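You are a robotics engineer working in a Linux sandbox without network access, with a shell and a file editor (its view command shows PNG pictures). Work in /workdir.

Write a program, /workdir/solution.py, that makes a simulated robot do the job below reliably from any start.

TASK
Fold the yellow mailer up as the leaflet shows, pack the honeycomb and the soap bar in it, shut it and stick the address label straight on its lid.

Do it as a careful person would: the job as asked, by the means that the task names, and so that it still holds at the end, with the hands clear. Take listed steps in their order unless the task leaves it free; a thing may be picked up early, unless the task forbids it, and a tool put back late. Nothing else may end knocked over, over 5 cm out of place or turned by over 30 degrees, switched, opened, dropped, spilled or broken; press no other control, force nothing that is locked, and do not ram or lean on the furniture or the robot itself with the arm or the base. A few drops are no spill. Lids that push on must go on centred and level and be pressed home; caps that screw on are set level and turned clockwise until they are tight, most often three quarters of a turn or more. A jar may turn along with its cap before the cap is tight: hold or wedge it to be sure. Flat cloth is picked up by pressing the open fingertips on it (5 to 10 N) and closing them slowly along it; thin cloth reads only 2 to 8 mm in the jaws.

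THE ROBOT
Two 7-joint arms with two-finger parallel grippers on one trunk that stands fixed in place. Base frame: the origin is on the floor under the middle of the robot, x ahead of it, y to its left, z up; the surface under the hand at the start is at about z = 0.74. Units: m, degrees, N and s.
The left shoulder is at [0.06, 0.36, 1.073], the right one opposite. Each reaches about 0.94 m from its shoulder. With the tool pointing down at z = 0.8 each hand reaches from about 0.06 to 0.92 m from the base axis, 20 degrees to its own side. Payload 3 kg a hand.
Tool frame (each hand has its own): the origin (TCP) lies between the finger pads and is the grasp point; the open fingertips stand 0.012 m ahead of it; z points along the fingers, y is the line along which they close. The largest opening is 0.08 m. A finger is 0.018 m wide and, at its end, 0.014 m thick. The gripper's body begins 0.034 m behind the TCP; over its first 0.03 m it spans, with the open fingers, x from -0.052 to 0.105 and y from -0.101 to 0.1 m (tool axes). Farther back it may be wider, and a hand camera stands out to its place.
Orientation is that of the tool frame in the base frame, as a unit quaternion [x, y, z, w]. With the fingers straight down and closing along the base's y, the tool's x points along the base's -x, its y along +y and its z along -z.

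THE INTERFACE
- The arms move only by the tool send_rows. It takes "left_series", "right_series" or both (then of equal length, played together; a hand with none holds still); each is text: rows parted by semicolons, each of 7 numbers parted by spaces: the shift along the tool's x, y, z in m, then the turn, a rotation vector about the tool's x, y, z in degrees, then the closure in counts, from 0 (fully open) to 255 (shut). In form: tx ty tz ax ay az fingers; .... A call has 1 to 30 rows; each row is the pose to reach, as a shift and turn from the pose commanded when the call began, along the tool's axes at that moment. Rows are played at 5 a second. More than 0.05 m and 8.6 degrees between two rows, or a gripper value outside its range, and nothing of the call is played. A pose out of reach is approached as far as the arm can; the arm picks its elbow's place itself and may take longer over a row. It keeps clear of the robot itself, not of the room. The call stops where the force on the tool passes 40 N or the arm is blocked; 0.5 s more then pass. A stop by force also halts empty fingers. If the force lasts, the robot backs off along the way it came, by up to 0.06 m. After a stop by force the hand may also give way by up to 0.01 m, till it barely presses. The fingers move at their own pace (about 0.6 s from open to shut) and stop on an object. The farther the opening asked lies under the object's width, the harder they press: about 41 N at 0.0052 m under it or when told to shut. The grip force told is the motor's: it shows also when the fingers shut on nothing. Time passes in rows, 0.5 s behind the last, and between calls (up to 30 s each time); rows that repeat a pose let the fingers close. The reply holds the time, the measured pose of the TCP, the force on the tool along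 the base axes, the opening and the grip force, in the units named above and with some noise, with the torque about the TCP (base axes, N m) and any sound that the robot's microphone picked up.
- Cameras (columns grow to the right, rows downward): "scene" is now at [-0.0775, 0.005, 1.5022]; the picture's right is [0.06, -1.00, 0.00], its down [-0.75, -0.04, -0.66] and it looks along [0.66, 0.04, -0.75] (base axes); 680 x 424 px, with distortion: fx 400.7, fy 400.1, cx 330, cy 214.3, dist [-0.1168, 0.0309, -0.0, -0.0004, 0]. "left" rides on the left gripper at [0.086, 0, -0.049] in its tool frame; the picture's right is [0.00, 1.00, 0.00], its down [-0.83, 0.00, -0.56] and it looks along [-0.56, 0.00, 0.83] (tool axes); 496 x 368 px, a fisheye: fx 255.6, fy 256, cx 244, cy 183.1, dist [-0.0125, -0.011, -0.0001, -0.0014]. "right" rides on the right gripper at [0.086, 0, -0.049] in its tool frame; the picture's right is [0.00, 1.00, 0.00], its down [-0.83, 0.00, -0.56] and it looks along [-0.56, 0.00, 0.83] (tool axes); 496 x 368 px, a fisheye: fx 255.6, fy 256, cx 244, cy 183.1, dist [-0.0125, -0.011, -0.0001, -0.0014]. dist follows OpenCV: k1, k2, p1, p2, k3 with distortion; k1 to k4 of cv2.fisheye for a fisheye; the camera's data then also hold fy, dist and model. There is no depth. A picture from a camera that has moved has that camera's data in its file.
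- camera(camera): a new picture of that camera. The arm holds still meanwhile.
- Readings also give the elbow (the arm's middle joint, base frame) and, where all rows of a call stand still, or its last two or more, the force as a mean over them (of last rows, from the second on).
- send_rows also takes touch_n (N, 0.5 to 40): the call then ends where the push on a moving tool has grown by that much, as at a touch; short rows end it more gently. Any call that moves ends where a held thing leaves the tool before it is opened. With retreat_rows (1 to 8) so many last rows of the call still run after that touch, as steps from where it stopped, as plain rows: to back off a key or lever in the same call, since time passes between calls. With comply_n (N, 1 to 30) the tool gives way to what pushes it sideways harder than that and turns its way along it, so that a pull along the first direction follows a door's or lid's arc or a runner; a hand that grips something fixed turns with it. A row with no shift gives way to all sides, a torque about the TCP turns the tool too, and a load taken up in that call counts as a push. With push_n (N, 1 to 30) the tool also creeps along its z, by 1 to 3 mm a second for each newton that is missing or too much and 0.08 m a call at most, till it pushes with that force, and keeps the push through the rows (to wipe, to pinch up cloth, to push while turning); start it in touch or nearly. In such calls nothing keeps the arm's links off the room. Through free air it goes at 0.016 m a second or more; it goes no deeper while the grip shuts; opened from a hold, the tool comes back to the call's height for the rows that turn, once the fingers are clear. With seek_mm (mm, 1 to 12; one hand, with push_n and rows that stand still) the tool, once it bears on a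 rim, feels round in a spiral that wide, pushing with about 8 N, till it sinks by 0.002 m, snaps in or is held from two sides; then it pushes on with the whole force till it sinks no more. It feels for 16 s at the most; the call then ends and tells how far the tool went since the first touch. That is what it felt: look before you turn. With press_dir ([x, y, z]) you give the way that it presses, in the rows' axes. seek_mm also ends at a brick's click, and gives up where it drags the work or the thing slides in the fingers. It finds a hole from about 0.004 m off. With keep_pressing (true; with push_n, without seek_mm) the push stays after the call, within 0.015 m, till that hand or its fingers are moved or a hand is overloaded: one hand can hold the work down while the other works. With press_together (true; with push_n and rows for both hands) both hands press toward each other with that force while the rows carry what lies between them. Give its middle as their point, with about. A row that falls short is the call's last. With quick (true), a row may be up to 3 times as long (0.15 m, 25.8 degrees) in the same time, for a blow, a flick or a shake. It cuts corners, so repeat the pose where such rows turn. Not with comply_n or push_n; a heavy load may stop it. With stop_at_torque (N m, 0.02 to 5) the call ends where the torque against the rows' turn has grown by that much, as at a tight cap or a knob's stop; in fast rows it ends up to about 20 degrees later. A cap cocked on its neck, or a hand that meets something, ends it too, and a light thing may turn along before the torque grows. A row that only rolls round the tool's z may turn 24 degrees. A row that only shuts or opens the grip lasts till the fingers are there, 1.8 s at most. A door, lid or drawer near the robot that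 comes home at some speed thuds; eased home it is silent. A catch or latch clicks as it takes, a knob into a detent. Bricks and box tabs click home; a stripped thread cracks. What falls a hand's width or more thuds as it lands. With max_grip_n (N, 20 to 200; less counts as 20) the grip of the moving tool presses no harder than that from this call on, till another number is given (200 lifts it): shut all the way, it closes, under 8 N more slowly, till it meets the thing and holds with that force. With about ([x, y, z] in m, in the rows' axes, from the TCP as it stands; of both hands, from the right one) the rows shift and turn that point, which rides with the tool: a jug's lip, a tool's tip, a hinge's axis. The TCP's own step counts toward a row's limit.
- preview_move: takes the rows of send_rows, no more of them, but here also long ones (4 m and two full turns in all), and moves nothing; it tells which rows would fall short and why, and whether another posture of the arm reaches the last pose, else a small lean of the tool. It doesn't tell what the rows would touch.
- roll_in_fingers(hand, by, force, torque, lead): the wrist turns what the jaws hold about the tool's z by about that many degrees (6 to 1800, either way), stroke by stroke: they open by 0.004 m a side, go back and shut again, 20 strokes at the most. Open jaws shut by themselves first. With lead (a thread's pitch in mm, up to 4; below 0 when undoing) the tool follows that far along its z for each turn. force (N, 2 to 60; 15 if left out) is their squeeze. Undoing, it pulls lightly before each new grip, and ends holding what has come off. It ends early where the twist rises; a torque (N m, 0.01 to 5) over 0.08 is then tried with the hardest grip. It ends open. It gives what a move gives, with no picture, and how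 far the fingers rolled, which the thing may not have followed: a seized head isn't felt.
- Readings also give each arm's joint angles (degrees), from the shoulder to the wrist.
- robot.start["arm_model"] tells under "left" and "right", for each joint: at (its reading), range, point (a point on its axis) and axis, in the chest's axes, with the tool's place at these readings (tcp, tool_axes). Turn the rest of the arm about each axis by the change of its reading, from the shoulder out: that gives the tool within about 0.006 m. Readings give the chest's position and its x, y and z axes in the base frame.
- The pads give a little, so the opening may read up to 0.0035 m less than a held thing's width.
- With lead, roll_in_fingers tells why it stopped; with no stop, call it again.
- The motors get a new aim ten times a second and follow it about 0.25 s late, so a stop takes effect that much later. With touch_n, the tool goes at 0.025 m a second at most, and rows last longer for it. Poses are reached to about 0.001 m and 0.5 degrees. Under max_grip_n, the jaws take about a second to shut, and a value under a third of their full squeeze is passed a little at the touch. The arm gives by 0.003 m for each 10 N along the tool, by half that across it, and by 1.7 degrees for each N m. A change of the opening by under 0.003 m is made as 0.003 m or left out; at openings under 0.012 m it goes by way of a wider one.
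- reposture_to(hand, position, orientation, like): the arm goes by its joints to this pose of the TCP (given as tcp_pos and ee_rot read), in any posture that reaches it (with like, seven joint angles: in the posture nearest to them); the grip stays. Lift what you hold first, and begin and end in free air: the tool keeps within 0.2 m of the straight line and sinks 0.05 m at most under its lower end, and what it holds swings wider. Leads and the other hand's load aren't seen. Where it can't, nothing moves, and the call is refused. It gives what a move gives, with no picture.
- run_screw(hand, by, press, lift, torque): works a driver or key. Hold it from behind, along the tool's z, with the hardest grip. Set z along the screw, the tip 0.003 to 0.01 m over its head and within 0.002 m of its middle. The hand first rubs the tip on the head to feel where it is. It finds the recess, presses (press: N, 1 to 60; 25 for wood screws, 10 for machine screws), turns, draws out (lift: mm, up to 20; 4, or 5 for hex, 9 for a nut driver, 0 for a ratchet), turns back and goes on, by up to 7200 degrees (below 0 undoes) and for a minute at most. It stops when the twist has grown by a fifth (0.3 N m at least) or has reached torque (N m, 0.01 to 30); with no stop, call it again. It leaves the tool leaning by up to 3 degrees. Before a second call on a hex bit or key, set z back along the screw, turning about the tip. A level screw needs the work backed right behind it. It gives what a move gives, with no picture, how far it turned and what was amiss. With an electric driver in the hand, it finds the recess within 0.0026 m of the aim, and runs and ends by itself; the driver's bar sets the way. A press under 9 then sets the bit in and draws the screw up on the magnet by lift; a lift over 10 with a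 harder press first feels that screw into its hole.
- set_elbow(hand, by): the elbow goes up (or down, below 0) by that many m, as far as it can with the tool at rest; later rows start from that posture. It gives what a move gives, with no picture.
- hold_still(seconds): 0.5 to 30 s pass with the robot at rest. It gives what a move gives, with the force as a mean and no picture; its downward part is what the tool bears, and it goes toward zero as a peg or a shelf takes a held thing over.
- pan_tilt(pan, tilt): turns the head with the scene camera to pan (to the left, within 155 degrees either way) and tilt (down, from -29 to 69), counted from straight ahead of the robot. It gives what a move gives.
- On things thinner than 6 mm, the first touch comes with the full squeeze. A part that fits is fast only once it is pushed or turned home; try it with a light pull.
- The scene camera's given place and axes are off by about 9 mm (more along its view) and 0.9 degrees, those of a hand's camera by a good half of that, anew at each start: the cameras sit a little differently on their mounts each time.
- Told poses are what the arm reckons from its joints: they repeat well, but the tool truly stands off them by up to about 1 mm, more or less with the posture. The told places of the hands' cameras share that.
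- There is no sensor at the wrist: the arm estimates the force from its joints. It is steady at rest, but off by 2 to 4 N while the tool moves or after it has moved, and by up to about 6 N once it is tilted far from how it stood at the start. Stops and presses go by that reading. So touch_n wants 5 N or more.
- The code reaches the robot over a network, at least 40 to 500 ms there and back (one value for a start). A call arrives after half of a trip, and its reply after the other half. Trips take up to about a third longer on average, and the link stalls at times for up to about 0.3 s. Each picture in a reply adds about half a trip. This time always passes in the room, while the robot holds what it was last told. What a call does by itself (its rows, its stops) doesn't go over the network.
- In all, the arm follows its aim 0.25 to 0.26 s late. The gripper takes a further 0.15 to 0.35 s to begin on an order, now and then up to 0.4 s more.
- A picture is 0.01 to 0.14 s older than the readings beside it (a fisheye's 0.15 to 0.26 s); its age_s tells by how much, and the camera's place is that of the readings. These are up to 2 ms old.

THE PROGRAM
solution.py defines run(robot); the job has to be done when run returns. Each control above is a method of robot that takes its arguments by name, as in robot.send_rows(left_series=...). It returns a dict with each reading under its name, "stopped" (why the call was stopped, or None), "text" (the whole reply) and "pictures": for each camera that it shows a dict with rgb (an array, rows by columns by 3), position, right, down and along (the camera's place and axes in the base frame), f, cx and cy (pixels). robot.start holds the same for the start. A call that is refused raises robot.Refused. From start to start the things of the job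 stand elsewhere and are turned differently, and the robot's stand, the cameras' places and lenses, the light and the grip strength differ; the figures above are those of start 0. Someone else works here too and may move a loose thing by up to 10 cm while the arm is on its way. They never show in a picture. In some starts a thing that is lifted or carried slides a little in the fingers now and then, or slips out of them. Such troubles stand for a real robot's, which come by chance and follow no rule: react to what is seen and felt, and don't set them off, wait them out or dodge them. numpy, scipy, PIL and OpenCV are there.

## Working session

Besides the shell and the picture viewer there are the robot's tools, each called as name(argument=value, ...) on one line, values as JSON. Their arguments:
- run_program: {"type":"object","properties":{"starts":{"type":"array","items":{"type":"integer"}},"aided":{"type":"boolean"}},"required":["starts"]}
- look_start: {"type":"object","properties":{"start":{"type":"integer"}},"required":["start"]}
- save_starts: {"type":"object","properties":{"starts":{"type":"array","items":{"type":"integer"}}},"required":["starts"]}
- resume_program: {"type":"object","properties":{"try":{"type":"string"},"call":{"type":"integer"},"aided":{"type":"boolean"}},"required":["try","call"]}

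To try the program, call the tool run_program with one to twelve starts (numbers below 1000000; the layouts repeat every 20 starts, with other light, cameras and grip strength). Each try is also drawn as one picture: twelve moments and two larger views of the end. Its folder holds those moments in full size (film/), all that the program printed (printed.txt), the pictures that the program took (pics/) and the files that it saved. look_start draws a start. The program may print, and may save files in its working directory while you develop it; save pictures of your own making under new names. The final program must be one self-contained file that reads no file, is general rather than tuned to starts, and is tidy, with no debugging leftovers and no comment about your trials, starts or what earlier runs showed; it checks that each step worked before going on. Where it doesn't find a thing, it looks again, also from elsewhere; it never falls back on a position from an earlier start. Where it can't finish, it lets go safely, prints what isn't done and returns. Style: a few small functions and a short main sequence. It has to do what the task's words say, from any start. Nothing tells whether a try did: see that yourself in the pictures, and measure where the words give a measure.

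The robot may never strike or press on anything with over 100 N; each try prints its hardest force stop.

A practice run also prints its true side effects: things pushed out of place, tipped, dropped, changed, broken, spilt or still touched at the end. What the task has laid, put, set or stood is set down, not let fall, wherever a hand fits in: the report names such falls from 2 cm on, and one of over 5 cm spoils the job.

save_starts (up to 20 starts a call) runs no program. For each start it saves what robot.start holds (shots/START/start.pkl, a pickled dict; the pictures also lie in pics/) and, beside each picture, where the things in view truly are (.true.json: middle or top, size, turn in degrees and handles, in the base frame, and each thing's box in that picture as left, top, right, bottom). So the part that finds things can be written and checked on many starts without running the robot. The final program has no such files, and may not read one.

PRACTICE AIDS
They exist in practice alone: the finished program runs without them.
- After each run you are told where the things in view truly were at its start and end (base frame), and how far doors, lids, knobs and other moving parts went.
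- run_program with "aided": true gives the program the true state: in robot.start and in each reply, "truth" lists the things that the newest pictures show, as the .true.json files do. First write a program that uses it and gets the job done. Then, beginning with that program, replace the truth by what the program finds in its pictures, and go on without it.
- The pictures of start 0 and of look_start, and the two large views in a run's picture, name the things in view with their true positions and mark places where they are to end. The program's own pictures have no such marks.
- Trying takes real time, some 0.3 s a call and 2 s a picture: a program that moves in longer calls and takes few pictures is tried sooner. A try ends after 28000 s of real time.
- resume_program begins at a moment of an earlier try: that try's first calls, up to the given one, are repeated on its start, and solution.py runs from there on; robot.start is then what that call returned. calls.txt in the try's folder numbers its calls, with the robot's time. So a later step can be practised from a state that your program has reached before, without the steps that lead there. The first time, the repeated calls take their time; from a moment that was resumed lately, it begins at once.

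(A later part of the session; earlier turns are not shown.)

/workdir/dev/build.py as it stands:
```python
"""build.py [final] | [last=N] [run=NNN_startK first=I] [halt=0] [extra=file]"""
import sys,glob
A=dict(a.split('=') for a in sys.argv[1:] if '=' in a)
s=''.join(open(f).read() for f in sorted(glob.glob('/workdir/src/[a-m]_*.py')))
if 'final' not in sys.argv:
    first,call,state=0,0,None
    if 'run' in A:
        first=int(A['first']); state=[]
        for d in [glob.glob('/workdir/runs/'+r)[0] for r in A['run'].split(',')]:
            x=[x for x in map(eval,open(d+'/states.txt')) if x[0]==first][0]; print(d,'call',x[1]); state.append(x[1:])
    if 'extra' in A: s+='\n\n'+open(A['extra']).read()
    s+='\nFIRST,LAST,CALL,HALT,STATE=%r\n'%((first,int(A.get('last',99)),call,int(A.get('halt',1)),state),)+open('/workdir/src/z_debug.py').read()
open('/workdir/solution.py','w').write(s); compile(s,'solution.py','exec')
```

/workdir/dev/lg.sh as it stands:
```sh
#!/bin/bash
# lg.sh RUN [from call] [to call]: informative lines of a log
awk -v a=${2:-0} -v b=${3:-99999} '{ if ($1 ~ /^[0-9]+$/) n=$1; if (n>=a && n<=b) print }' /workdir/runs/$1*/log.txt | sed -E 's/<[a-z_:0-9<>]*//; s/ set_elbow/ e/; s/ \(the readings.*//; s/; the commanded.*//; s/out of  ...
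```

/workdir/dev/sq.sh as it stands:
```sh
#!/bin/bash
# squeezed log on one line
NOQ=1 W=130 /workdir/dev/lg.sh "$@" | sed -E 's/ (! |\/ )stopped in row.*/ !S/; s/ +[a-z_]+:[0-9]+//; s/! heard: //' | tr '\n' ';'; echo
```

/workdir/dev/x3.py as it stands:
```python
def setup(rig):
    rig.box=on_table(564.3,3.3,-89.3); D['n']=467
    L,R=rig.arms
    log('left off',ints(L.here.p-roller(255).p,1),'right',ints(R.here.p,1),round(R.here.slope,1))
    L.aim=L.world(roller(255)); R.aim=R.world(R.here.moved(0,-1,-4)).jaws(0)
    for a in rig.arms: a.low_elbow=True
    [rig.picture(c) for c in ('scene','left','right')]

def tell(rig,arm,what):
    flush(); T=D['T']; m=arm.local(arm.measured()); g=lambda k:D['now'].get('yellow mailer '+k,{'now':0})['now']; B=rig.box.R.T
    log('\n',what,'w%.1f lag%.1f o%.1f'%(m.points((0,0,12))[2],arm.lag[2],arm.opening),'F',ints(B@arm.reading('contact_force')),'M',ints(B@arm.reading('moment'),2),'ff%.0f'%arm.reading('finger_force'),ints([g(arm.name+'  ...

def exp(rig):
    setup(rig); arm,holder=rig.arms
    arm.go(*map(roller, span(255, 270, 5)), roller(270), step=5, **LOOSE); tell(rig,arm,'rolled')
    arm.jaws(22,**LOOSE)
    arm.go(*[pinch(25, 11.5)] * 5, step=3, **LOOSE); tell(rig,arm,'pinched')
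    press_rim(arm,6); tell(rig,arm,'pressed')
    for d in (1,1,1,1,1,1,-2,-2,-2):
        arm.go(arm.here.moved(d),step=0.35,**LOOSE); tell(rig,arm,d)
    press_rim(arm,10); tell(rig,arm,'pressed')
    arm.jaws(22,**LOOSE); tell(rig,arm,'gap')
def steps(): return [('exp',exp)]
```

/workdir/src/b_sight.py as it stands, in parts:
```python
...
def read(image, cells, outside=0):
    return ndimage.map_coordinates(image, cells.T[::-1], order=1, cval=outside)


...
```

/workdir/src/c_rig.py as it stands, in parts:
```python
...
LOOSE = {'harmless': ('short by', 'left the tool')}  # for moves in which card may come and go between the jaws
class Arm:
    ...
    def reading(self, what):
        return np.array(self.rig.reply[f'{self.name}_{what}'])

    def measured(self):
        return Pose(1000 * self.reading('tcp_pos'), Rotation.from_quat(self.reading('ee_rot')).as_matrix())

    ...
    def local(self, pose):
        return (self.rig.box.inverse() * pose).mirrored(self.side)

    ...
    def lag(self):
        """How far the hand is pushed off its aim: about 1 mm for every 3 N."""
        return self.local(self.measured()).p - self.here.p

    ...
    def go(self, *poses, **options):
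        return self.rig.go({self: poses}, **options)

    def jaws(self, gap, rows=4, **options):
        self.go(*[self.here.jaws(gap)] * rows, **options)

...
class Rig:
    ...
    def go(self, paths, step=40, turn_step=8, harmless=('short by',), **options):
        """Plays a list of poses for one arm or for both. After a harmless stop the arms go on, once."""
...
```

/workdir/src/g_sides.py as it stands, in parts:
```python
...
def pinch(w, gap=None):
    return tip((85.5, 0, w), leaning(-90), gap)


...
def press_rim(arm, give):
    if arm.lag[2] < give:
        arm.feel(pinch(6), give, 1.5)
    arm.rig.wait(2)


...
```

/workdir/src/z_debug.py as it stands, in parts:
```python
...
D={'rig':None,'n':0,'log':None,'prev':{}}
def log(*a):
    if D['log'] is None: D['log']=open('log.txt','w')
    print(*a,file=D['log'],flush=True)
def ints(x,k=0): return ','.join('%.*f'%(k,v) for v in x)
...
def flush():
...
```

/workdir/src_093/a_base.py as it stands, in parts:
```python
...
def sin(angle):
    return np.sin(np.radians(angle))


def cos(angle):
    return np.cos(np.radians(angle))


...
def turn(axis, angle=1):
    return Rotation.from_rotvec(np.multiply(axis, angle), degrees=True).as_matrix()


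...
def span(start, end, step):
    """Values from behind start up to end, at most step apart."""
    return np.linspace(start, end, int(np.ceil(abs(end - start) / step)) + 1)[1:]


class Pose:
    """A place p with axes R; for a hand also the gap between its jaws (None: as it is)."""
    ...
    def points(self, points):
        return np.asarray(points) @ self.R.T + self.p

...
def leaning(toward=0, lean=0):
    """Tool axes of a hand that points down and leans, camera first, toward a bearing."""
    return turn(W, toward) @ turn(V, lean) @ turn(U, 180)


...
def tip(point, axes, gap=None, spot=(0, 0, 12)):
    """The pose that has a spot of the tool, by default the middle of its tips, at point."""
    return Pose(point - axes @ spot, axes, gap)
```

```bash
cd /workdir && ls runs | tail -20; for s in 101 102 107 113; do echo == $s; NOQ=1 W=120 dev/lg.sh 093_start$s | grep -E 'press_home' | sed -E 's/ +press_home//; s/! heard: //' | tr '\n' ';'; echo; done; for r in 095 096 097; do echo == $r; dev/sq.sh $r; done
```

```text
088_start106
088_start107
088_start108
088_start113
088_start119
092_start107
092_start113
092_start246
093_start101
093_start102
093_start103
093_start107
093_start108
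093_start113
093_start119
093_start246
094_start113
095_start113
096_start113
097_start113
== 101
438:1066 Li=109 ! stopped in row 5 (left hand): the held thing left the tool;439:1066 lo=10.0;443:1067 llag(-1,-0,3);445:1068 F=89 B=83 rfe=1;446:1069 Lt=71;447:1069 llag(-1,-0,5) Li=107;448:1069 Lt=76 Li=104;449:1069 llag(-2,-0,7) Lt=80 Li=100;450:1069 B=88 click, click;452:1072 lo=21.8 box(1,1,2,0,0);453:1076 llag(-3,-1,9) Lt=89 Li=92;455:1076 llag(-3,-1,12);456 wait:1076 rfe=-1;457:1077 llag(-0,0,-1) lo=29.8;568:1066 Ri=66;569 wait:1067 Rt=95 Ri=68;570:1068 F=88;572:1069 rlag(-4,-1,4) Ri=70;573:1069 Rt=93;574:1069 rlag(-4,-1,7) ro=19.9;576 wait:1069 Ri=73;577:1071 Rt=90;578:1072 rlag(-5,-1,10) ro=22.8 Rt=82 Ri=82 box(-1,1,2,-0,0);579:1066 rlag(-4,-1,2) ro=16.3 Rt=80 Ri=89;582:1068 Ri=92;583:1069 rlag(-3,-1,5);584:1069 rlag(-1,-0,6) ro=10.9 Rt=70 Ri=108;585:1069 rlag(-2,0,4);587:1069 rlag(-2,0,7);589:1069 rlag(-2,1,9);592:1072 llag(-0,0,-1) ro=22.3 Rt=76 Ri=103;593:1066 rlag(-1,-1,-2) ro=10.5 Rt=82 Ri=98 click, click;595:1067 rlag(-1,-0,-1);597:1067 rlag(-1,-0,2);601:1069 rlag(-2,0,4) Rt=89 Ri=92;603:1069 rlag(-1,0,7);605:1069 rlag(-2,0,10);608:1072 rlag(-2,0,11) ro=22.3;610:1077 rlag(1,1,-3) ro=30.3;
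== 102
438:1066 lo=9.2 Li=111 ! stopped in row 5 (left hand): the held thing left the tool;441:1067 llag(-1,0,3);442 wait:1067 Lt=68;443:1068 rfe=1;444:1069 F=89;445:1069 llag(-1,0,6);447:1069 llag(-1,0,9);450:1072 lo=22.4 Lt=66 Li=105;451:1066 llag(-1,0,-0) lo=9.9 B=88 Lt=68 Li=112 box(-0,-1,2,0,0);453:1067 B=83;454:1067 llag(-1,0,2);456 wait:1067 Lt=70 Li=110;458:1069 llag(-1,0,4) Lt=72 Li=107;459:1069 Lt=76 Li=104;460:1069 llag(-1,0,6) Lt=79 Li=100;461:1069 B=88 click, click;462:1069 llag(-1,0,9) Lt=84 Li=97;463:1069 Lt=90 Li=91;465:1072 lo=22.0;466:1076 llag(-3,1,11);469:1077 llag(0,-0,-1) lo=29.9;584 e:1068 Ri=69;585:1069 rlag(-3,-1,5) Rt=94;587:1069 rlag(-3,-1,8);589 wait:1069 Ri=71;591:1072 rlag(-4,-1,10) ro=22.9 Rt=86 Ri=77 box(0,-1,2,-0,0);592:1066 rlag(-3,-1,3) ro=18.3 Ri=81;596:1069 rlag(-2,-1,6) Ri=83;597:1069 Rt=84;598:1069 rlag(-2,-1,9);600 wait:1069 Ri=86;601:1071 Rt=81;602:1072 rlag(-3,-0,11) ro=22.4;603:1066 rlag(-1,0,2) ro=11.7 Rt=70 Ri=106;607:1069 rlag(-1,0,4);611:1069 rlag(-1,1,6);613:1069 rlag(-1,1,9);617:1072 llag(-0,-0,-0) ro=22.0 Rt=76 Ri=103;618:1066 rlag(-0,-0,-1) ro=10.3 Rt=83 Ri=96 click, click;622:1067 rlag(-0,1,2);626:1069 rlag(-1,1,4);628:1069 rlag(-1,1,7) Rt=87 Ri=93;629:1069 Rt=90 Ri=91;630:1069 rlag(-1,1,9);631:1069 Ro=90;632:1069 rlag(-1,1,12);634:1072 ro=22.2;636:1077 rlag(0,-0,-2) ro=30.4;
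== 107
411:1066 ! stopped in row 1 (left hand): the held thing left the tool;412:1066 llag(-0,0,-0);416:1067 llag(-0,0,3);418:1068 F=89 B=83 rfe=-1;420:1069 llag(-1,-0,5);421:1069 Lt=72;422:1069 llag(-2,-0,8) Lt=74 Li=105;423:1069 Lt=79 Li=100;424 wait:1069 B=88 click, click;425:1072 lo=22.1;426:1076 Lt=89 Li=91;427:1076 llag(-3,1,10);430:1077 llag(0,-0,-1) lo=30.0;541:1066 Rt=98;542 wait:1067 Ri=66;543:1068 ro=19.9 F=89 Rt=96;545:1069 rlag(-4,-0,6) Ri=68;547:1069 rlag(-4,-0,9);548 wait:1069 Rt=93 Ri=70;549:1071 Rt=90 Ri=73;550:1072 ro=22.1 Rt=85 Ri=77;551:1066 rlag(-2,-0,2) ro=16.6 Rt=80 Ri=88;553 wait:1067 Rt=78 Ri=91;554:1068 ro=12.6 Rt=82 Ri=97 click, click / stopped in row 3 (right hand): the held thing left the ;555:1068 rlag(0,0,1) ro=9.7;559:1069 rlag(-0,1,3);561:1069 rlag(-1,1,6);562:1069 Rt=85 Ri=95;563:1069 rlag(-1,1,8) Rt=90 Ri=90;566:1072 ro=21.7;567:1076 rlag(-2,1,11);570:1077 rlag(0,-0,-0) ro=29.7;
== 113
469:1066 lo=9.2 Li=111 ! stopped in row 5 (left hand): the held thing left the tool;471:1067 llag(-0,-0,3);473:1068 rfe=1;474 e:1068 F=89;476:1069 llag(-2,-1,5);478:1069 llag(-2,-1,8);482:1072 llag(-1,-2,9) lo=22.4 B=83 Lt=65 Li=104 box(1,-3,1,-1,0);483:1066 lo=10.4 Li=112 box(-1,-4,2,-1,0) ! stopped in row 6 (left hand): the held thing left the tool;484:1066 llag(-1,-0,-1);487:1067 llag(-0,-1,1);488:1067 Lt=68;489 wait:1067 Li=109;491:1069 llag(-1,-1,4);493:1069 llag(-1,-0,7);495:1069 llag(-1,-0,10);498:1072 lo=22.4 Li=104;499:1066 lo=13.6 Li=110 ! stopped in row 7 (left hand): the held thing left the tool;500:1066 llag(-1,-0,0) lo=10.2 rfe=-1 Lt=66 Li=113;504:1067 llag(-0,-0,3);505 wait:1067 Lt=68;506:1068 Li=110;508:1069 llag(-0,-0,6);510:1069 llag(-0,-0,8);512:1069 llag(-1,-0,11);515:1072 lo=22.4 Lt=71 Li=108;516:1066 llag(-0,0,-1) lo=10.6 Lt=73;519:1067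 llag(-0,0,1);521:1067 llag(-1,0,4) Lt=75 Li=104;522 wait:1067 Lt=77 Li=102;524:1069 Lt=80 Li=99;525:1069 llag(-1,0,6) B=88 click, click;527:1069 llag(-1,0,8) Lt=83;528:1069 Lt=90 Li=91;529:1069 llag(-1,0,11);532:1072 llag(-1,1,12) lo=22.4 box(1,-4,1,-1,0);534:1077 llag(0,-1,-0) lo=30.4;646 wait:1067 Rt=96 Ri=65;647:1068 F=89;649:1069 rlag(-3,-0,6);650:1069 Ri=67;651:1069 rlag(-3,-0,9);652 wait:1069 Rt=94;653:1071 ro=19.6;654:1072 ro=22.0 Rt=90 Ri=72;655:1066 rlag(-3,-0,4) ro=18.4 Rt=86 Ri=79;658:1069 Ri=81;659:1069 rlag(-3,-0,7);661:1069 rlag(-3,-0,10) Rt=85;663:1071 Ri=83;664:1072 ro=22.4 Rt=78 Ri=87;665:1066 rlag(-1,-0,2) ro=14.0 Rt=73 Ri=99;669:1069 rlag(-1,-0,5);670:1069 Ri=102;671:1069 rlag(-1,-0,8);673:1069 Rt=71;676:1069 rlag(-1,1,10);679:1071 Ri=104;680:1072 llag(1,-0,-0) ro=22.4 Rt=77 box(-1,0,1,0,0);681:1066 rlag(0,0,-1) ro=10.4 Rt=87 Ri=94 click, click;685:1067 rlag(0,0,1);687:1067 rlag(-0,0,4);691:1069 rlag(-1,0,6) Rt=89 Ri=91;693:1069 rlag(-1,0,9);695:1069 rlag(-1,0,12);697:1072 ro=22.4;699:1077 rlag(0,-0,-1) ro=30.4;
== 095
STEP 0 0 t686 real6;left off -0.1,0.2,-0.3 right 81.6,-62.5,34.3 94.1;468 wait F=91 B=86 lfe=90 rbe=92 Lo=89 Lt=73 Li=90 tab(64.7,8.0,88.9) box(0,-1,2,-1,1);470 lo=13.2 ro=3.0 B=83 Lt=68 Li=108 tab(77.7,5.8,89.8) !S;471 lo=10.6 rlag(-0,1,2) tab(79.8,5.6,89.9);
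== 096
STEP 0 0 t686 real7;left off -0.1,0.2,-0.3 right 81.6,-62.5,34.3 94.1;468 wait F=91 B=86 lfe=90 rbe=92 Lo=89 Lt=73 Li=90 tab(64.7,8.0,88.9) box(0,-1,2,-1,1);474 lo=11.2 rlag(-0,1,4) ro=3.2 Lt=70 Li=108 tab(79.0,5.6,89.8);; rolled w26.7 lag1.2 o11.2 F -1,-2,7 M -0.02,-0.25,0.11 ff4 89.8,69.5,107.7,0.0,86.5,91.3;475 tab(79.6,5.5,89.8);; pinched w26.6 lag1.6 o10.8 F -1,-2,6 M -0.02,-0.24,0.12 ff4 89.8,69.5,108.3,0.0,86.5,91.3;476 llag(-1,0,2);; 22 w23.9 lag1.9 o10.8 F 1,-1,7 M 0.06,-0.21,0.10 ff4 89.8,69.5,108.5,0.0,86.5,91.3;; 19 w22.5 lag3.5 o10.6 F -1,-2,10 M 0.10,-0.20,0.08 ff4 89.8,69.4,108.6,0.0,86.5,91.3;478 llag(-1,-0,6);; 16 w22.2 lag6.2 o10.8 F -2,-4,16 M 0.14,-0.17,0.10 ff3 89.9,69.5,108.6,0.0,86.5,91.3;479 llag(-1,-0,9);; 13 w21.9 lag8.9 o10.8 F -4,-5,21 M 0.16,-0.18,0.10 ff4 89.9,69.5,108.6,0.0,86.5,91.3;483 camera lbe=90;484 B=83;; F88 w21.8 lag8.8 o10.8 F -2,-4,22 M 0.24,-0.09,-0.06 ff3 89.8,69.5,108.6,89.6,83.1,91.3;485 lo=14.6 tab(77.1,5.8,89.7);; gap w21.9 lag8.9 o14.6 F -0,0,1 M -0.15,-0.20,0.04 ff0 89.7,68.5,106.9,89.6,83.0,90.7;486 lo=17.8 Li=105 tab(74.4,6.3,89.5);; gap w22.1 lag9.1 o17.8 F -1,0,1 M -0.14,-0.18,0.05 ff0 89.5,67.7,105.1,89.6,82.8,90.7;487 Lt=73 Li=99 tab(73.9,5.7,89.4);; 11.5 w21.4 lag9.9 o18.0 F -1,-7,26 M 0.06,-0.21,-0.11 ff1 89.4,73.3,99.3,89.5,83.0,90.5;488 llag(-2,-1,11);; 10 w21.4 lag11.4 o18.0 F -1,-7,28 M -0.01,-0.19,-0.12 ff1 89.4,73.3,99.2,89.6,83.1,90.5;489 lo=14.0 Lt=71 Li=102 tab(74.5,5.6,90.3);; gap w21.4 lag11.4 o14.0 F 2,-8,28 M -0.18,-0.50,0.02 ff15 90.3,71.2,101.9,91.2,83.0,90.4;STEP 1 489 t709 real95;
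== 097
STEP 0 0 t686 real7;left off -0.1,0.2,-0.3 right 81.6,-62.5,34.3 94.1;468 wait F=91 B=86 lfe=90 rbe=92 Lo=89 Lt=73 Li=90 tab(64.7,8.0,88.9) box(0,-1,2,-1,1);474 lo=10.4 ro=3.0 B=83 Lt=68 Li=110 tab(80.4,5.6,89.9) !S;475 rlag(-0,1,3);; rolled w25.8 lag0.3 o10.4 F -1,-2,0 M 0.14,-0.20,0.08 ff1 89.9,68.5,109.9,0.0,83.1,91.3;476 lo=22.6 Lt=66 Li=103 tab(70.8,7.1,89.3);477 lo=12.0 Li=110 tab(79.6,5.8,89.9);; pinched w25.0 lag0.0 o12.0 F -1,-1,1 M 0.14,-0.29,0.11 ff1 89.9,67.3,110.4,0.0,83.1,91.4;480 tab(79.0,5.7,89.9);481 llag(-1,1,3) Lt=68;482 Li=108;483 llag(-1,1,5);; pressed w21.7 lag6.9 o12.0 F -2,1,16 M -0.05,-0.24,0.21 ff1 89.8,69.6,107.6,0.0,83.1,91.3;; 1 w21.7 lag6.9 o12.0 F 1,1,16 M 0.12,-0.19,0.24 ff1 89.8,69.6,107.6,0.0,83.1,91.3;487 llag(-3,1,7);; 1 w21.7 lag6.9 o12.0 F 3,2,15 M -0.03,-0.11,0.21 ff1 89.8,69.6,107.5,0.0,83.1,91.3;; 1 w21.7 lag6.9 o12.0 F 6,3,15 M -0.08,-0.05,0.25 ff2 89.8,69.6,107.5,0.0,83.1,91.3;489 llag(-4,1,7);; 1 w21.7 lag6.9 o12.2 F 6,3,15 M -0.05,-0.05,0.21 ff1 89.8,69.6,107.5,0.0,83.1,91.3;; 1 w21.7 lag6.9 o12.4 F 8,1,15 M 0.19,0.13,0.11 ff2 89.7,69.6,107.5,0.0,83.2,91.3;491 box(-2,-1,1,-1,0);; 1 w21.7 lag6.9 o12.6 F 10,2,14 M -0.02,0.16,0.14 ff2 89.7,69.7,107.5,0.0,83.2,91.3;; -2 w21.7 lag6.9 o12.6 F 2,0,16 M 0.08,-0.17,0.24 ff3 89.8,69.7,107.5,0.0,83.2,91.3;493 llag(-1,0,7);; -2 w21.7 lag6.9 o12.4 F -3,-2,17 M 0.28,-0.27,0.20 ff2 89.8,69.7,107.6,0.0,83.2,91.3;494 llag(1,0,7);; -2 w21.7 lag6.9 o12.2 F -5,-1,18 M 0.01,-0.32,0.10 ff2 89.8,69.6,107.6,0.0,83.2,91.3;496 llag(1,0,10);; pressed w21.7 lag11.3 o12.0 F -8,-5,29 M 0.17,-0.39,0.19 ff0 89.9,69.7,107.6,0.0,83.2,91.3;499 llag(-0,0,12) lo=22.0 Li=102 tab(71.8,6.6,89.5);; gap w22.1 lag11.7 o22.0 F 2,0,-0 M 0.00,0.15,0.06 ff0 89.5,67.9,102.5,0.0,83.2,91.4;STEP 1 499 t726 real133;
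```

```bash
cd /workdir && for s in 101 113; do echo == $s; NOQ=1 W=140 dev/lg.sh 093_start$s | grep -E 'roll_in|lift_side' | sed -E 's/ +(roll_in|lift_side)//; s/! heard: //' | tr '\n' ';'; echo; done
```

```text
== 101
408:989 lo=0.0;409 e:989 box(1,3,2,0,0);410:991 Ro=2 box(1,9,27,0,24);411:992 honey(-362,-33,10,94,0);413:993 Lo=58 Lt=8 Li=8 box(1,3,2,-1,0);414 e:993 Lt=6 Li=6;416:993 lfe=89 Lo=80;419:995 B=90 Lo=43 Lt=1 Li=1;421:1049 lo=60.2;429:1050 Lo=90 Lt=40 Li=13;431:1052 lo=54.7 Lt=66 Li=18;433:1052 lo=46.1 rlag(-1,1,3) rbe=92 Lt=69 Li=49;435:1052 lo=29.1 Li=80;436:1052 lo=20.6 Li=95;437:1052 lo=11.6 lbe=90 Li=107;537:989 rlag(0,1,-2);539:991 box(-2,5,24,-0,21);540:991 box(-2,7,27,-0,24);543:993 Ro=57 Rt=8 Ri=7 box(-2,0,2,-0,0);545 e:993 Rt=6;546:993 Ro=80;547 e:993 Ri=5;549:995 Ro=42 Rt=1 Ri=1;551:1049 ro=60.0;559:1050 Ro=90 Rt=42 Ri=13;561:1052 ro=54.2 Rt=77 Ri=11;563:1052 ro=46.2 Rt=98 Ri=21;565:1052 ro=29.8 Ri=52;566:1052 rlag(-1,-1,0) ro=21.6 rfe=90 rbe=90 Ri=63;567:1052 llag(-2,-0,-1) rlag(-5,-1,2) box(1,0,1,-0,0);
== 113
438:989 lo=0.0 box(0,-1,2,-1,0);439 e:989 rbe=90;440:991 Ro=2 box(-1,4,27,0,25);441:992 llag(1,1,-0) honey(-360,-77,10,90,0);443:993 rfe=-3 Lo=59 Lt=8 Li=7 box(0,-1,2,-1,0);445 e:993 Lt=6;446:993 rbe=91 Lo=81;447 e:993 Li=5;449:995 llag(-1,1,0) rlag(-1,1,2) B=90 Lo=43 Lt=1 Li=1;451:1049 lo=60.4;459:1050 Lo=90 Lt=42 Li=13;460 e:1050 lfe=90;461:1052 lo=55.0 Lt=69 Li=18;462 e:1052 Li=16;463:1052 lo=46.6 Lt=72 Li=46;465:1052 lo=29.4 B=86 Li=77 ! stopped in row 7 (left hand): the held thing left the tool;466:1052 rlag(-0,1,4);467:1052 lo=21.8 lbe=90 Li=91;468:1052 lo=12.0 Lt=70 Li=106;616:991 box(-1,5,24,0,21);617:991 box(0,6,26,0,24);620:993 Ro=58 Rt=8 Ri=7 box(-1,0,2,0,0);623:993 Ro=80;624 e:993 Rt=6 Ri=5;626:995 Ro=43 Rt=1 Ri=1;628:1049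 ro=60.0;636:1050 rfe=90 Ro=90 Rt=40 Ri=14;638:1052 ro=54.8 Rt=73 Ri=12;639 e:1052 Rt=75;640:1052 ro=46.0 Rt=99 Ri=16;642:1052 ro=29.0 Ri=49;643:1052 rlag(-0,0,2) ro=21.2 rbe=90 Ri=63;644:1052 llag(-1,-1,-0) rlag(-4,-0,4) box(1,-1,1,-1,0);
```

```bash
cd /workdir && python3 - <<'E'
s=open('dev/x3.py').read()
s=s[:s.index('def exp')]+'''def exp(rig):
    setup(rig); arm,holder=rig.arms
    arm.go(*map(roller, span(255, 265, 5)), step=5, **LOOSE)
    arm.jaws(22,**LOOSE)
    arm.go(*[pinch(25, 12.3)] * 5, step=3, **LOOSE); tell(rig,arm,'pinched')
    press_rim(arm,7.5); tell(rig,arm,'pressed')
    p=arm.here
    for d in (3,6,9,12,6,0):
        arm.go(Pose(p.p,turn(W,d)@p.R),turn_step=0.5,**LOOSE); tell(rig,arm,d)
    press_rim(arm,10); tell(rig,arm,'pressed')
    arm.jaws(22,**LOOSE); tell(rig,arm,'gap')
def steps(): return [('exp',exp)]
'''
open('dev/x3.py','w').write(s)
E
python3 dev/build.py extra=dev/x3.py
```

```text
(no output)
```

resume_program(try="093_start113", call=467, aided=true)

```text
start 113: the program ran to its end; ended at 726 s after 28 calls; force stops 0; side effects: hp box front is still touched; hp box right front ear is still touched; hp box left inner is still touched; hp box right back ear is still touched; hp box left roll is still touched; picture: runs/098_start113/film.png
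truly, at the start (base frame, m): yellow mailer middle [0.736, -0.034, 0.741], turned 78.0 degrees; honeycomb middle [0.812, 0.34, 0.75], turned -55.0 degrees; yellow mailer inside top [0.732, -0.033, 0.743], turned 78.0 degrees; soap bar middle [0.553, 0.22, 0.749], turned -135.0 degrees; address label middle [0.493, -0.393, 0.815], turned -73.0 degrees; yellow mailer left back ear middle [0.622, -0.124, 0.741], turned to 0.0 degrees (shut 90.0, open 0.0); yellow mailer right lid wing middle [0.576, 0.104, 0.741], turned to 0.0 degrees (shut 90.0, open 0.0); yellow mailer left inner wall middle [0.695, -0.219, 0.741], turned to 0.0 degrees (shut 90.0, open 0.0); yellow mailer left wall top middle [0.702, -0.185, 0.741], turned to 0.0 degrees (shut 90.0, open 0.0); yellow mailer left outer wall middle [0.71, -0.151, 0.741], turned to 0.0 degrees (shut 90.0, open 0.0); yellow mailer left lid wing middle [0.533, -0.092, 0.741], turned to 0.0 degrees (shut 90.0, open 0.0); label feeder middle [0.524, -0.383, 0.777], turned -73.0 degrees; yellow mailer tuck flap middle [0.47, 0.024, 0.741], turned to -0.0 degrees (shut 90.0, open 0.0); yellow mailer right back ear middle [0.67, 0.095, 0.741], turned to 0.0 degrees (shut 90.0, open 0.0); yellow mailer back wall middle [0.645, -0.014, 0.741], turned to -0.0 degrees (shut 90.0, open 0.0); yellow mailer lid middle [0.555, 0.006, 0.741], turned to -0.0 degrees (shut 90.0, open 0.0)
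truly, at the end (base frame, m): yellow mailer middle [0.564, 0.003, 0.742], turned -90.0 degrees; honeycomb middle [0.485, 0.362, 0.75], turned 1.0 degrees; yellow mailer inside top [0.568, 0.003, 0.743], turned -90.0 degrees; soap bar middle [0.606, 0.38, 0.749], turned -1.0 degrees; address label middle [0.493, -0.393, 0.815], turned -73.0 degrees; yellow mailer left outer wall middle [0.564, 0.092, 0.773], turned to 89.6 degrees (shut 90.0, open 0.0); yellow mailer left inner wall middle [0.564, 0.08, 0.776], turned to 101.8 degrees (shut 90.0, open 0.0); yellow mailer right front ear middle [0.502, -0.109, 0.772], turned to -1.2 degrees (shut 90.0, open 0.0); yellow mailer left wall top middle [0.564, 0.089, 0.806], turned to 68.5 degrees (shut 90.0, open 0.0); yellow mailer left front ear middle [0.53, 0.088, 0.771], turned to 89.6 degrees (shut 90.0, open 0.0); yellow mailer left back ear middle [0.602, 0.088, 0.775], turned to 89.6 degrees (shut 90.0, open 0.0); yellow mailer right outer wall middle [0.564, -0.117, 0.742], turned to 0.5 degrees (shut 90.0, open 0.0); yellow mailer front wall middle [0.503, 0.003, 0.773], turned to 91.4 degrees (shut 90.0, open 0.0); yellow mailer right back ear middle [0.602, -0.081, 0.775], turned to 91.9 degrees (shut 90.0, open 0.0); yellow mailer right wall top middle [0.564, -0.152, 0.742], turned to 0.1 degrees (shut 90.0, open 0.0); yellow mailer back wall middle [0.629, 0.003, 0.773], turned to 82.9 degrees (shut 90.0, open 0.0)
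truly, parts that move: yellow mailer left back ear turns from 90 (shut) to 0 (open) degrees: 0 at the start, 0 to 89.6 on the way, 89.6 at the end; yellow mailer right lid wing turns from 90 (shut) to 0 (open) degrees: 0 at the start, 0 to 0 on the way, 0 at the end; yellow mailer left inner wall turns from 90 (shut) to 0 (open) degrees: 0 at the start, 0 to 108.4 on the way, 101.8 at the end; yellow mailer left wall top turns from 90 (shut) to 0 (open) degrees: 0 at the start, 0 to 73.3 on the way, 68.5 at the end; yellow mailer left outer wall turns from 90 (shut) to 0 (open) degrees: 0 at the start, 0 to 89.8 on the way, 89.6 at the end; yellow mailer left lid wing turns from 90 (shut) to 0 (open) degrees: 0 at the start, 0 to 0 on the way, 0 at the end; yellow mailer tuck flap turns from 90 (shut) to 0 (open) degrees: -0 at the start, -0 to -0 on the way, -0 at the end; yellow mailer right back ear turns from 90 (shut) to 0 (open) degrees: 0 at the start, 0 to 92.4 on the way, 91.9 at the end
```

```bash
cd /workdir; dev/sq.sh 098
```

```text
STEP 0 0 t686 real7;left off -0.1,0.2,-0.3 right 81.6,-62.5,34.3 94.1;468 wait F=91 B=86 lfe=90 rbe=92 Lo=89 Lt=73 Li=90 tab(64.7,8.0,88.9) box(0,-1,2,-1,1);474 lo=14.4 rlag(-0,1,4) ro=3.2 Li=100 tab(74.3,5.7,89.4);475 lo=22.6 Lt=71 Li=97 tab(69.3,6.9,89.1);476 lo=13.6 Li=103 tab(75.8,5.7,89.5);; pinched w25.0 lag0.0 o13.6 F 3,0,3 M 0.12,-0.30,0.05 ff3 89.5,71.0,103.3,0.0,86.5,91.3;478 llag(-1,0,2);479 Li=108 tab(79.6,5.5,89.8);480 lo=12.0;481 llag(-0,-0,5);483 llag(-0,-0,7);; pressed w21.8 lag8.5 o12.0 F -3,-5,23 M 0.21,-0.24,-0.06 ff0 89.8,69.7,108.1,0.0,86.5,91.3;; 3 w21.8 lag8.5 o12.0 F -4,-2,23 M -0.08,-0.38,0.25 ff0 89.8,69.7,108.0,0.0,86.5,91.3;; 6 w21.9 lag8.6 o12.6 F -0,-1,22 M -0.06,-0.04,0.28 ff1 89.8,69.7,108.0,0.0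,86.5,91.3;; 9 w21.9 lag8.6 o13.4 F -2,-2,21 M -0.08,-0.10,0.34 ff4 89.8,69.7,108.0,0.0,86.5,91.3;489 lo=14.2;; 12 w21.9 lag8.6 o14.2 F -2,-0,22 M -0.21,-0.18,0.38 ff7 89.8,69.6,108.2,0.0,86.6,91.3;490 lo=12.4;; 6 w22.1 lag8.8 o12.4 F -3,-2,21 M 0.20,-0.25,-0.01 ff3 89.8,69.6,108.2,0.0,86.7,91.3;491 B=83 !S;; 0 w22.0 lag8.7 o11.2 F -5,-1,22 M 0.02,-0.35,-0.16 ff0 89.8,69.8,107.9,0.0,83.2,91.3;493 llag(-1,2,10);; pressed w21.9 lag10.1 o11.2 F -4,-2,27 M -0.01,-0.27,-0.04 ff1 89.8,70.1,107.6,0.0,83.2,91.3;495 lo=21.6 Lt=68 Li=102 tab(71.7,6.6,89.6);; gap w22.2 lag10.4 o21.6 F -1,0,3 M -0.07,-0.34,0.01 ff1 89.6,68.5,101.8,0.0,82.9,91.4;STEP 1 495 t726 real128;
```

```bash
cd /workdir && python3 - <<'E'
s=open('dev/x3.py').read()
s=s[:s.index('def exp')]+'''def exp(rig):
    setup(rig); arm,holder=rig.arms
    arm.go(*map(roller, span(255, 270, 5)), step=5, **LOOSE)
    def tw(d,w): return tip((85.5,0,w),leaning(-90+d))
    arm.go(*[pinch(26, 11)] * 5, step=3, **LOOSE); tell(rig,arm,'pinched')
    for d in (5,9,12):
        arm.go(tw(d,26),turn_step=1,**LOOSE); tell(rig,arm,d)
    for w in (20,16,13):
        arm.go(tw(12,w),step=1,**LOOSE); tell(rig,arm,w)
    for d in (9,6,3,0):
        arm.go(tw(d,13),turn_step=0.5,**LOOSE); tell(rig,arm,d)
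    press_rim(arm,10); tell(rig,arm,'pressed')
    arm.jaws(22,**LOOSE); tell(rig,arm,'gap')
def steps(): return [('exp',exp)]
'''
open('dev/x3.py','w').write(s)
E
python3 dev/build.py extra=dev/x3.py
```

```text
(no output)
```

resume_program(try="093_start113", call=467, aided=true)

```text
start 113: the program ran to its end; ended at 718 s after 22 calls; force stops 0; side effects: hp box front is still touched; hp box right front ear is still touched; hp box left inner is still touched; hp box right back ear is still touched; hp box left roll is still touched; picture: runs/099_start113/film.png
truly, at the start (base frame, m): yellow mailer middle [0.736, -0.034, 0.741], turned 78.0 degrees; honeycomb middle [0.812, 0.34, 0.75], turned -55.0 degrees; yellow mailer inside top [0.732, -0.033, 0.743], turned 78.0 degrees; soap bar middle [0.553, 0.22, 0.749], turned -135.0 degrees; address label middle [0.493, -0.393, 0.815], turned -73.0 degrees; yellow mailer left back ear middle [0.622, -0.124, 0.741], turned to 0.0 degrees (shut 90.0, open 0.0); yellow mailer right lid wing middle [0.576, 0.104, 0.741], turned to 0.0 degrees (shut 90.0, open 0.0); yellow mailer left inner wall middle [0.695, -0.219, 0.741], turned to 0.0 degrees (shut 90.0, open 0.0); yellow mailer left wall top middle [0.702, -0.185, 0.741], turned to 0.0 degrees (shut 90.0, open 0.0); yellow mailer left outer wall middle [0.71, -0.151, 0.741], turned to 0.0 degrees (shut 90.0, open 0.0); yellow mailer left lid wing middle [0.533, -0.092, 0.741], turned to 0.0 degrees (shut 90.0, open 0.0); label feeder middle [0.524, -0.383, 0.777], turned -73.0 degrees; yellow mailer tuck flap middle [0.47, 0.024, 0.741], turned to -0.0 degrees (shut 90.0, open 0.0); yellow mailer right back ear middle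 [0.67, 0.095, 0.741], turned to 0.0 degrees (shut 90.0, open 0.0); yellow mailer back wall middle [0.645, -0.014, 0.741], turned to -0.0 degrees (shut 90.0, open 0.0); yellow mailer lid middle [0.555, 0.006, 0.741], turned to -0.0 degrees (shut 90.0, open 0.0)
truly, at the end (base frame, m): yellow mailer middle [0.563, 0.003, 0.742], turned -90.0 degrees; honeycomb middle [0.485, 0.362, 0.75], turned 1.0 degrees; yellow mailer inside top [0.567, 0.003, 0.743], turned -90.0 degrees; soap bar middle [0.606, 0.38, 0.749], turned -1.0 degrees; address label middle [0.493, -0.393, 0.815], turned -73.0 degrees; yellow mailer left outer wall middle [0.563, 0.092, 0.773], turned to 89.4 degrees (shut 90.0, open 0.0); yellow mailer left inner wall middle [0.563, 0.081, 0.777], turned to 104.3 degrees (shut 90.0, open 0.0); yellow mailer right front ear middle [0.502, -0.109, 0.772], turned to -1.3 degrees (shut 90.0, open 0.0); yellow mailer left wall top middle [0.563, 0.089, 0.806], turned to 66.5 degrees (shut 90.0, open 0.0); yellow mailer left back ear middle [0.599, 0.088, 0.773], turned to 89.6 degrees (shut 90.0, open 0.0); yellow mailer left front ear middle [0.53, 0.088, 0.771], turned to 89.5 degrees (shut 90.0, open 0.0); yellow mailer right outer wall middle [0.563, -0.117, 0.742], turned to 0.6 degrees (shut 90.0, open 0.0); yellow mailer front wall middle [0.503, 0.003, 0.773], turned to 91.4 degrees (shut 90.0, open 0.0); yellow mailer right back ear middle [0.599, -0.081, 0.773], turned to 91.6 degrees (shut 90.0, open 0.0); yellow mailer right wall top middle [0.564, -0.152, 0.742], turned to 0.1 degrees (shut 90.0, open 0.0); yellow mailer back wall middle [0.627, 0.003, 0.773], turned to 86.3 degrees (shut 90.0, open 0.0)
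truly, parts that move: yellow mailer left back ear turns from 90 (shut) to 0 (open) degrees: 0 at the start, 0 to 89.6 on the way, 89.6 at the end; yellow mailer right lid wing turns from 90 (shut) to 0 (open) degrees: 0 at the start, 0 to 0 on the way, 0 at the end; yellow mailer left inner wall turns from 90 (shut) to 0 (open) degrees: 0 at the start, 0 to 112.1 on the way, 104.3 at the end; yellow mailer left wall top turns from 90 (shut) to 0 (open) degrees: 0 at the start, 0 to 73.3 on the way, 66.5 at the end; yellow mailer left outer wall turns from 90 (shut) to 0 (open) degrees: 0 at the start, 0 to 90.1 on the way, 89.4 at the end; yellow mailer left lid wing turns from 90 (shut) to 0 (open) degrees: 0 at the start, 0 to 0 on the way, 0 at the end; yellow mailer tuck flap turns from 90 (shut) to 0 (open) degrees: -0 at the start, -0 to -0 on the way, -0 at the end; yellow mailer right back ear turns from 90 (shut) to 0 (open) degrees: 0 at the start, 0 to 92.4 on the way, 91.6 at the end
```

```bash
cd /workdir; dev/sq.sh 099
```

```text
STEP 0 0 t686 real6;left off -0.1,0.2,-0.3 right 81.6,-62.5,34.3 94.1;468 wait F=91 B=86 lfe=90 rbe=92 Lo=89 Lt=73 Li=90 tab(64.7,8.0,88.9) box(0,-1,2,-1,1);474 lo=11.2 rlag(-0,1,4) ro=3.2 Lt=70 Li=108 tab(78.8,5.6,89.8);475 tab(79.6,5.5,89.8);; pinched w25.6 lag-0.4 o12.0 F -0,1,2 M 0.03,-0.21,0.08 ff2 89.8,69.5,108.3,0.0,86.5,91.3;476 tab(80.1,5.5,89.9);; 5 w25.7 lag-0.3 o12.0 F 2,2,1 M 0.01,-0.11,0.14 ff2 89.9,69.4,108.9,0.0,86.5,91.3;477 Li=112 tab(81.9,5.6,90.0);; 9 w25.9 lag-0.1 o11.6 F -1,1,1 M -0.09,-0.01,0.07 ff4 90.0,68.2,111.7,0.0,86.5,91.3;; 12 w26.0 lag0.0 o12.6 F -1,1,1 M -0.21,0.03,0.21 ff7 90.1,67.9,112.1,0.0,86.5,91.4;479 llag(-0,0,4) lo=12.8;; 20 w24.4 lag4.4 o12.8 F -4,-2,11 M -0.03,-0.01,0.32 ff8 90.1,67.8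,112.1,0.0,86.5,91.4;480 llag(-0,1,6);; 16 w22.3 lag6.3 o12.6 F -5,-3,17 M -0.24,0.04,0.41 ff8 90.1,67.9,112.0,0.0,86.5,91.3;481 llag(-1,1,9);; 13 w22.0 lag9.0 o12.6 F -4,-4,23 M -0.18,0.07,0.48 ff8 90.0,68.3,111.7,0.0,86.5,91.3;; 9 w21.9 lag8.9 o12.0 F -5,-1,22 M -0.13,-0.40,0.08 ff5 90.0,69.3,110.7,0.0,86.5,91.3;483 Li=110 tab(81.4,5.4,89.9);; 6 w21.8 lag8.8 o11.6 F -5,-2,20 M 0.02,-0.52,-0.10 ff2 89.9,70.0,109.5,0.0,86.5,91.3;484 lo=9.6 tab(82.0,5.4,89.9) !S;; 3 w21.8 lag8.8 o9.6 F -2,-1,20 M -0.22,-0.12,0.46 ff24 90.0,69.9,110.1,0.0,86.5,91.3;; 0 w21.8 lag8.8 o9.2 F -2,-1,19 M 0.05,-0.01,-0.01 ff24 90.0,69.9,110.2,0.0,86.5,91.3;; pressed w21.7 lag10.1 o9.2 F -3,-2,22 M 0.05,-0.01,0.05 ff24 90.0,69.9,110.2,0.0,86.5,91.3;489 llag(-1,2,11) lo=22.4 Lt=66 Li=104 tab(72.3,6.8,89.4);; gap w22.2 lag10.6 o22.4 F 1,1,2 M -0.15,-0.08,0.09 ff0 89.4,66.5,104.3,0.0,86.3,91.4;STEP 1 489 t718 real108;
```

```bash
cd /workdir && python3 - <<'E'
s=open('dev/x3.py').read()
s=s[:s.index('def tell')]+'''def tell(rig,arm,what):
    flush(); m=arm.local(arm.measured()); g=lambda k:D['now'].get('yellow mailer '+k,{'now':0})['now']; B=rig.box.R.T
    c=np.cumsum([g(arm.name+' '+k) for k in ('outer wall','wall top','inner wall')])
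    log('\\n',what,'w%.1f lag%.1f o%.1f'%(m.points((0,0,12))[2],arm.lag[2],arm.opening),'F%.0f'%arm.reading('contact_force')[2],'ff%.0f'%arm.reading('finger_force'),'T',ints([88.5+cos(c)@(63,7,61.5),1.5+sin(c)@(63,7,61.5)],2),'B',g('back wall'))

def exp(rig):
    setup(rig); arm,holder=rig.arms
    arm.go(*map(roller, span(255, 270, 5)), step=5, **LOOSE)
    def tw(d,w): return tip((85.5,0,w),leaning(-90+d))
    arm.jaws(22,**LOOSE)
    arm.go(*[pinch(26, 11.5)] * 6, step=3, **LOOSE); tell(rig,arm,'pinched')
    for d in np.arange(4,13,1):
        arm.go(tw(d-1,23),tw(d,23),tw(d,23),step=4,**LOOSE); tell(rig,arm,d)
        arm.go(tw(d,13),tw(d,13),step=3,**LOOSE); tell(rig,arm,'P')
        if rig.clicks>=2: break
    arm.jaws(22,**LOOSE); tell(rig,arm,'gap')
def steps(): return [('exp',exp)]
'''
open('dev/x3.py','w').write(s)
E
python3 dev/build.py extra=dev/x3.py
```

```text
(no output)
```

resume_program(try="093_start113", call=467, aided=true)

```text
start 113: the program ran to its end; ended at 727 s after 28 calls; force stops 0; side effects: hp box front is still touched; hp box right front ear is still touched; hp box left inner is still touched; hp box right back ear is still touched; hp box left roll is still touched; picture: runs/100_start113/film.png
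truly, at the start (base frame, m): yellow mailer middle [0.736, -0.034, 0.741], turned 78.0 degrees; honeycomb middle [0.812, 0.34, 0.75], turned -55.0 degrees; yellow mailer inside top [0.732, -0.033, 0.743], turned 78.0 degrees; soap bar middle [0.553, 0.22, 0.749], turned -135.0 degrees; address label middle [0.493, -0.393, 0.815], turned -73.0 degrees; yellow mailer left back ear middle [0.622, -0.124, 0.741], turned to 0.0 degrees (shut 90.0, open 0.0); yellow mailer right lid wing middle [0.576, 0.104, 0.741], turned to 0.0 degrees (shut 90.0, open 0.0); yellow mailer left inner wall middle [0.695, -0.219, 0.741], turned to 0.0 degrees (shut 90.0, open 0.0); yellow mailer left wall top middle [0.702, -0.185, 0.741], turned to 0.0 degrees (shut 90.0, open 0.0); yellow mailer left outer wall middle [0.71, -0.151, 0.741], turned to 0.0 degrees (shut 90.0, open 0.0); yellow mailer left lid wing middle [0.533, -0.092, 0.741], turned to 0.0 degrees (shut 90.0, open 0.0); label feeder middle [0.524, -0.383, 0.777], turned -73.0 degrees; yellow mailer tuck flap middle [0.47, 0.024, 0.741], turned to -0.0 degrees (shut 90.0, open 0.0); yellow mailer right back ear middle [0.67, 0.095, 0.741], turned to 0.0 degrees (shut 90.0, open 0.0); yellow mailer back wall middle [0.645, -0.014, 0.741], turned to -0.0 degrees (shut 90.0, open 0.0); yellow mailer lid middle [0.555, 0.006, 0.741], turned to -0.0 degrees (shut 90.0, open 0.0)
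truly, at the end (base frame, m): yellow mailer middle [0.563, 0.003, 0.742], turned -90.0 degrees; honeycomb middle [0.485, 0.362, 0.75], turned 1.0 degrees; yellow mailer inside top [0.567, 0.003, 0.744], turned -90.0 degrees; soap bar middle [0.606, 0.38, 0.749], turned -1.0 degrees; address label middle [0.493, -0.393, 0.815], turned -73.0 degrees; yellow mailer left outer wall middle [0.563, 0.092, 0.774], turned to 89.6 degrees (shut 90.0, open 0.0); yellow mailer left inner wall middle [0.563, 0.082, 0.777], turned to 106.2 degrees (shut 90.0, open 0.0); yellow mailer right front ear middle [0.502, -0.11, 0.774], turned to -1.6 degrees (shut 90.0, open 0.0); yellow mailer left wall top middle [0.563, 0.089, 0.807], turned to 67.2 degrees (shut 90.0, open 0.0); yellow mailer left front ear middle [0.53, 0.088, 0.772], turned to 89.6 degrees (shut 90.0, open 0.0); yellow mailer left back ear middle [0.599, 0.088, 0.774], turned to 89.6 degrees (shut 90.0, open 0.0); yellow mailer right outer wall middle [0.564, -0.117, 0.743], turned to 0.6 degrees (shut 90.0, open 0.0); yellow mailer front wall middle [0.503, 0.003, 0.775], turned to 91.4 degrees (shut 90.0, open 0.0); yellow mailer right back ear middle [0.6, -0.081, 0.774], turned to 92.0 degrees (shut 90.0, open 0.0); yellow mailer right wall top middle [0.564, -0.152, 0.743], turned to 0.1 degrees (shut 90.0, open 0.0); yellow mailer back wall middle [0.627, 0.003, 0.773], turned to 86.6 degrees (shut 90.0, open 0.0)
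truly, parts that move: yellow mailer left back ear turns from 90 (shut) to 0 (open) degrees: 0 at the start, 0 to 89.6 on the way, 89.6 at the end; yellow mailer right lid wing turns from 90 (shut) to 0 (open) degrees: 0 at the start, 0 to 0 on the way, 0 at the end; yellow mailer left inner wall turns from 90 (shut) to 0 (open) degrees: 0 at the start, 0 to 110.9 on the way, 106.2 at the end; yellow mailer left wall top turns from 90 (shut) to 0 (open) degrees: 0 at the start, 0 to 73.3 on the way, 67.2 at the end; yellow mailer left outer wall turns from 90 (shut) to 0 (open) degrees: 0 at the start, 0 to 90 on the way, 89.6 at the end; yellow mailer left lid wing turns from 90 (shut) to 0 (open) degrees: 0 at the start, 0 to 0 on the way, 0 at the end; yellow mailer tuck flap turns from 90 (shut) to 0 (open) degrees: -0 at the start, -0 to -0 on the way, -0 at the end; yellow mailer right back ear turns from 90 (shut) to 0 (open) degrees: 0 at the start, 0 to 92.4 on the way, 92 at the end
```

```bash
cd /workdir; grep -E ' T |click|stopped' runs/100_*/log.txt | cut -c1-120
```

```text
 pinched w25.8 lag-0.2 o11.6 F1 ff1 T 79.41,5.61 B 86.5
 4 w22.8 lag-0.2 o11.6 F2 ff1 T 80.79,5.53 B 86.5
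 P w22.0 lag9.0 o11.4 F23 ff0 T 80.67,5.50 B 86.5
 5 w23.0 lag0.0 o11.6 F1 ff1 T 80.57,5.53 B 86.5
 P w22.1 lag9.1 o11.8 F22 ff1 T 80.45,5.50 B 86.5
 6 w22.9 lag-0.1 o11.8 F1 ff2 T 81.11,5.52 B 86.5
 P w21.7 lag8.7 o12.0 F23 ff2 T 80.67,5.50 B 86.5
 7 w22.7 lag-0.3 o12.0 F2 ff2 T 80.89,5.52 B 86.5
 P w22.0 lag9.0 o12.0 F24 ff3 T 80.68,5.51 B 86.5
 8 w22.9 lag-0.1 o12.0 F2 ff2 T 81.54,5.51 B 86.5
 P w22.1 lag9.1 o12.2 F23 ff2 T 80.97,5.43 B 86.5
 9 w22.8 lag-0.2 o12.2 F3 ff3 T 81.52,5.47 B 86.5
 P w21.9 lag8.9 o12.4 F24 ff3 T 81.07,5.42 B 86.5
 10 w22.8 lag-0.2 o12.4 F2 ff2 T 81.84,5.46 B 86.5
 P w22.0 lag9.0 o12.4 F24 ff3 T 81.52,5.45 B 86.6
 11 w22.7 lag-0.3 o12.6 F1 ff3 T 81.96,5.49 B 86.6
 P w22.0 lag9.0 o12.8 F24 ff4 T 81.62,5.45 B 86.6
 12 w22.9 lag-0.1 o12.8 F1 ff4 T 81.96,5.50 B 86.6
 P w22.1 lag9.1 o13.0 F24 ff4 T 81.84,5.47 B 86.6
 gap w23.3 lag10.3 o22.2 F2 ff1 T 75.01,6.21 B 86.6
```

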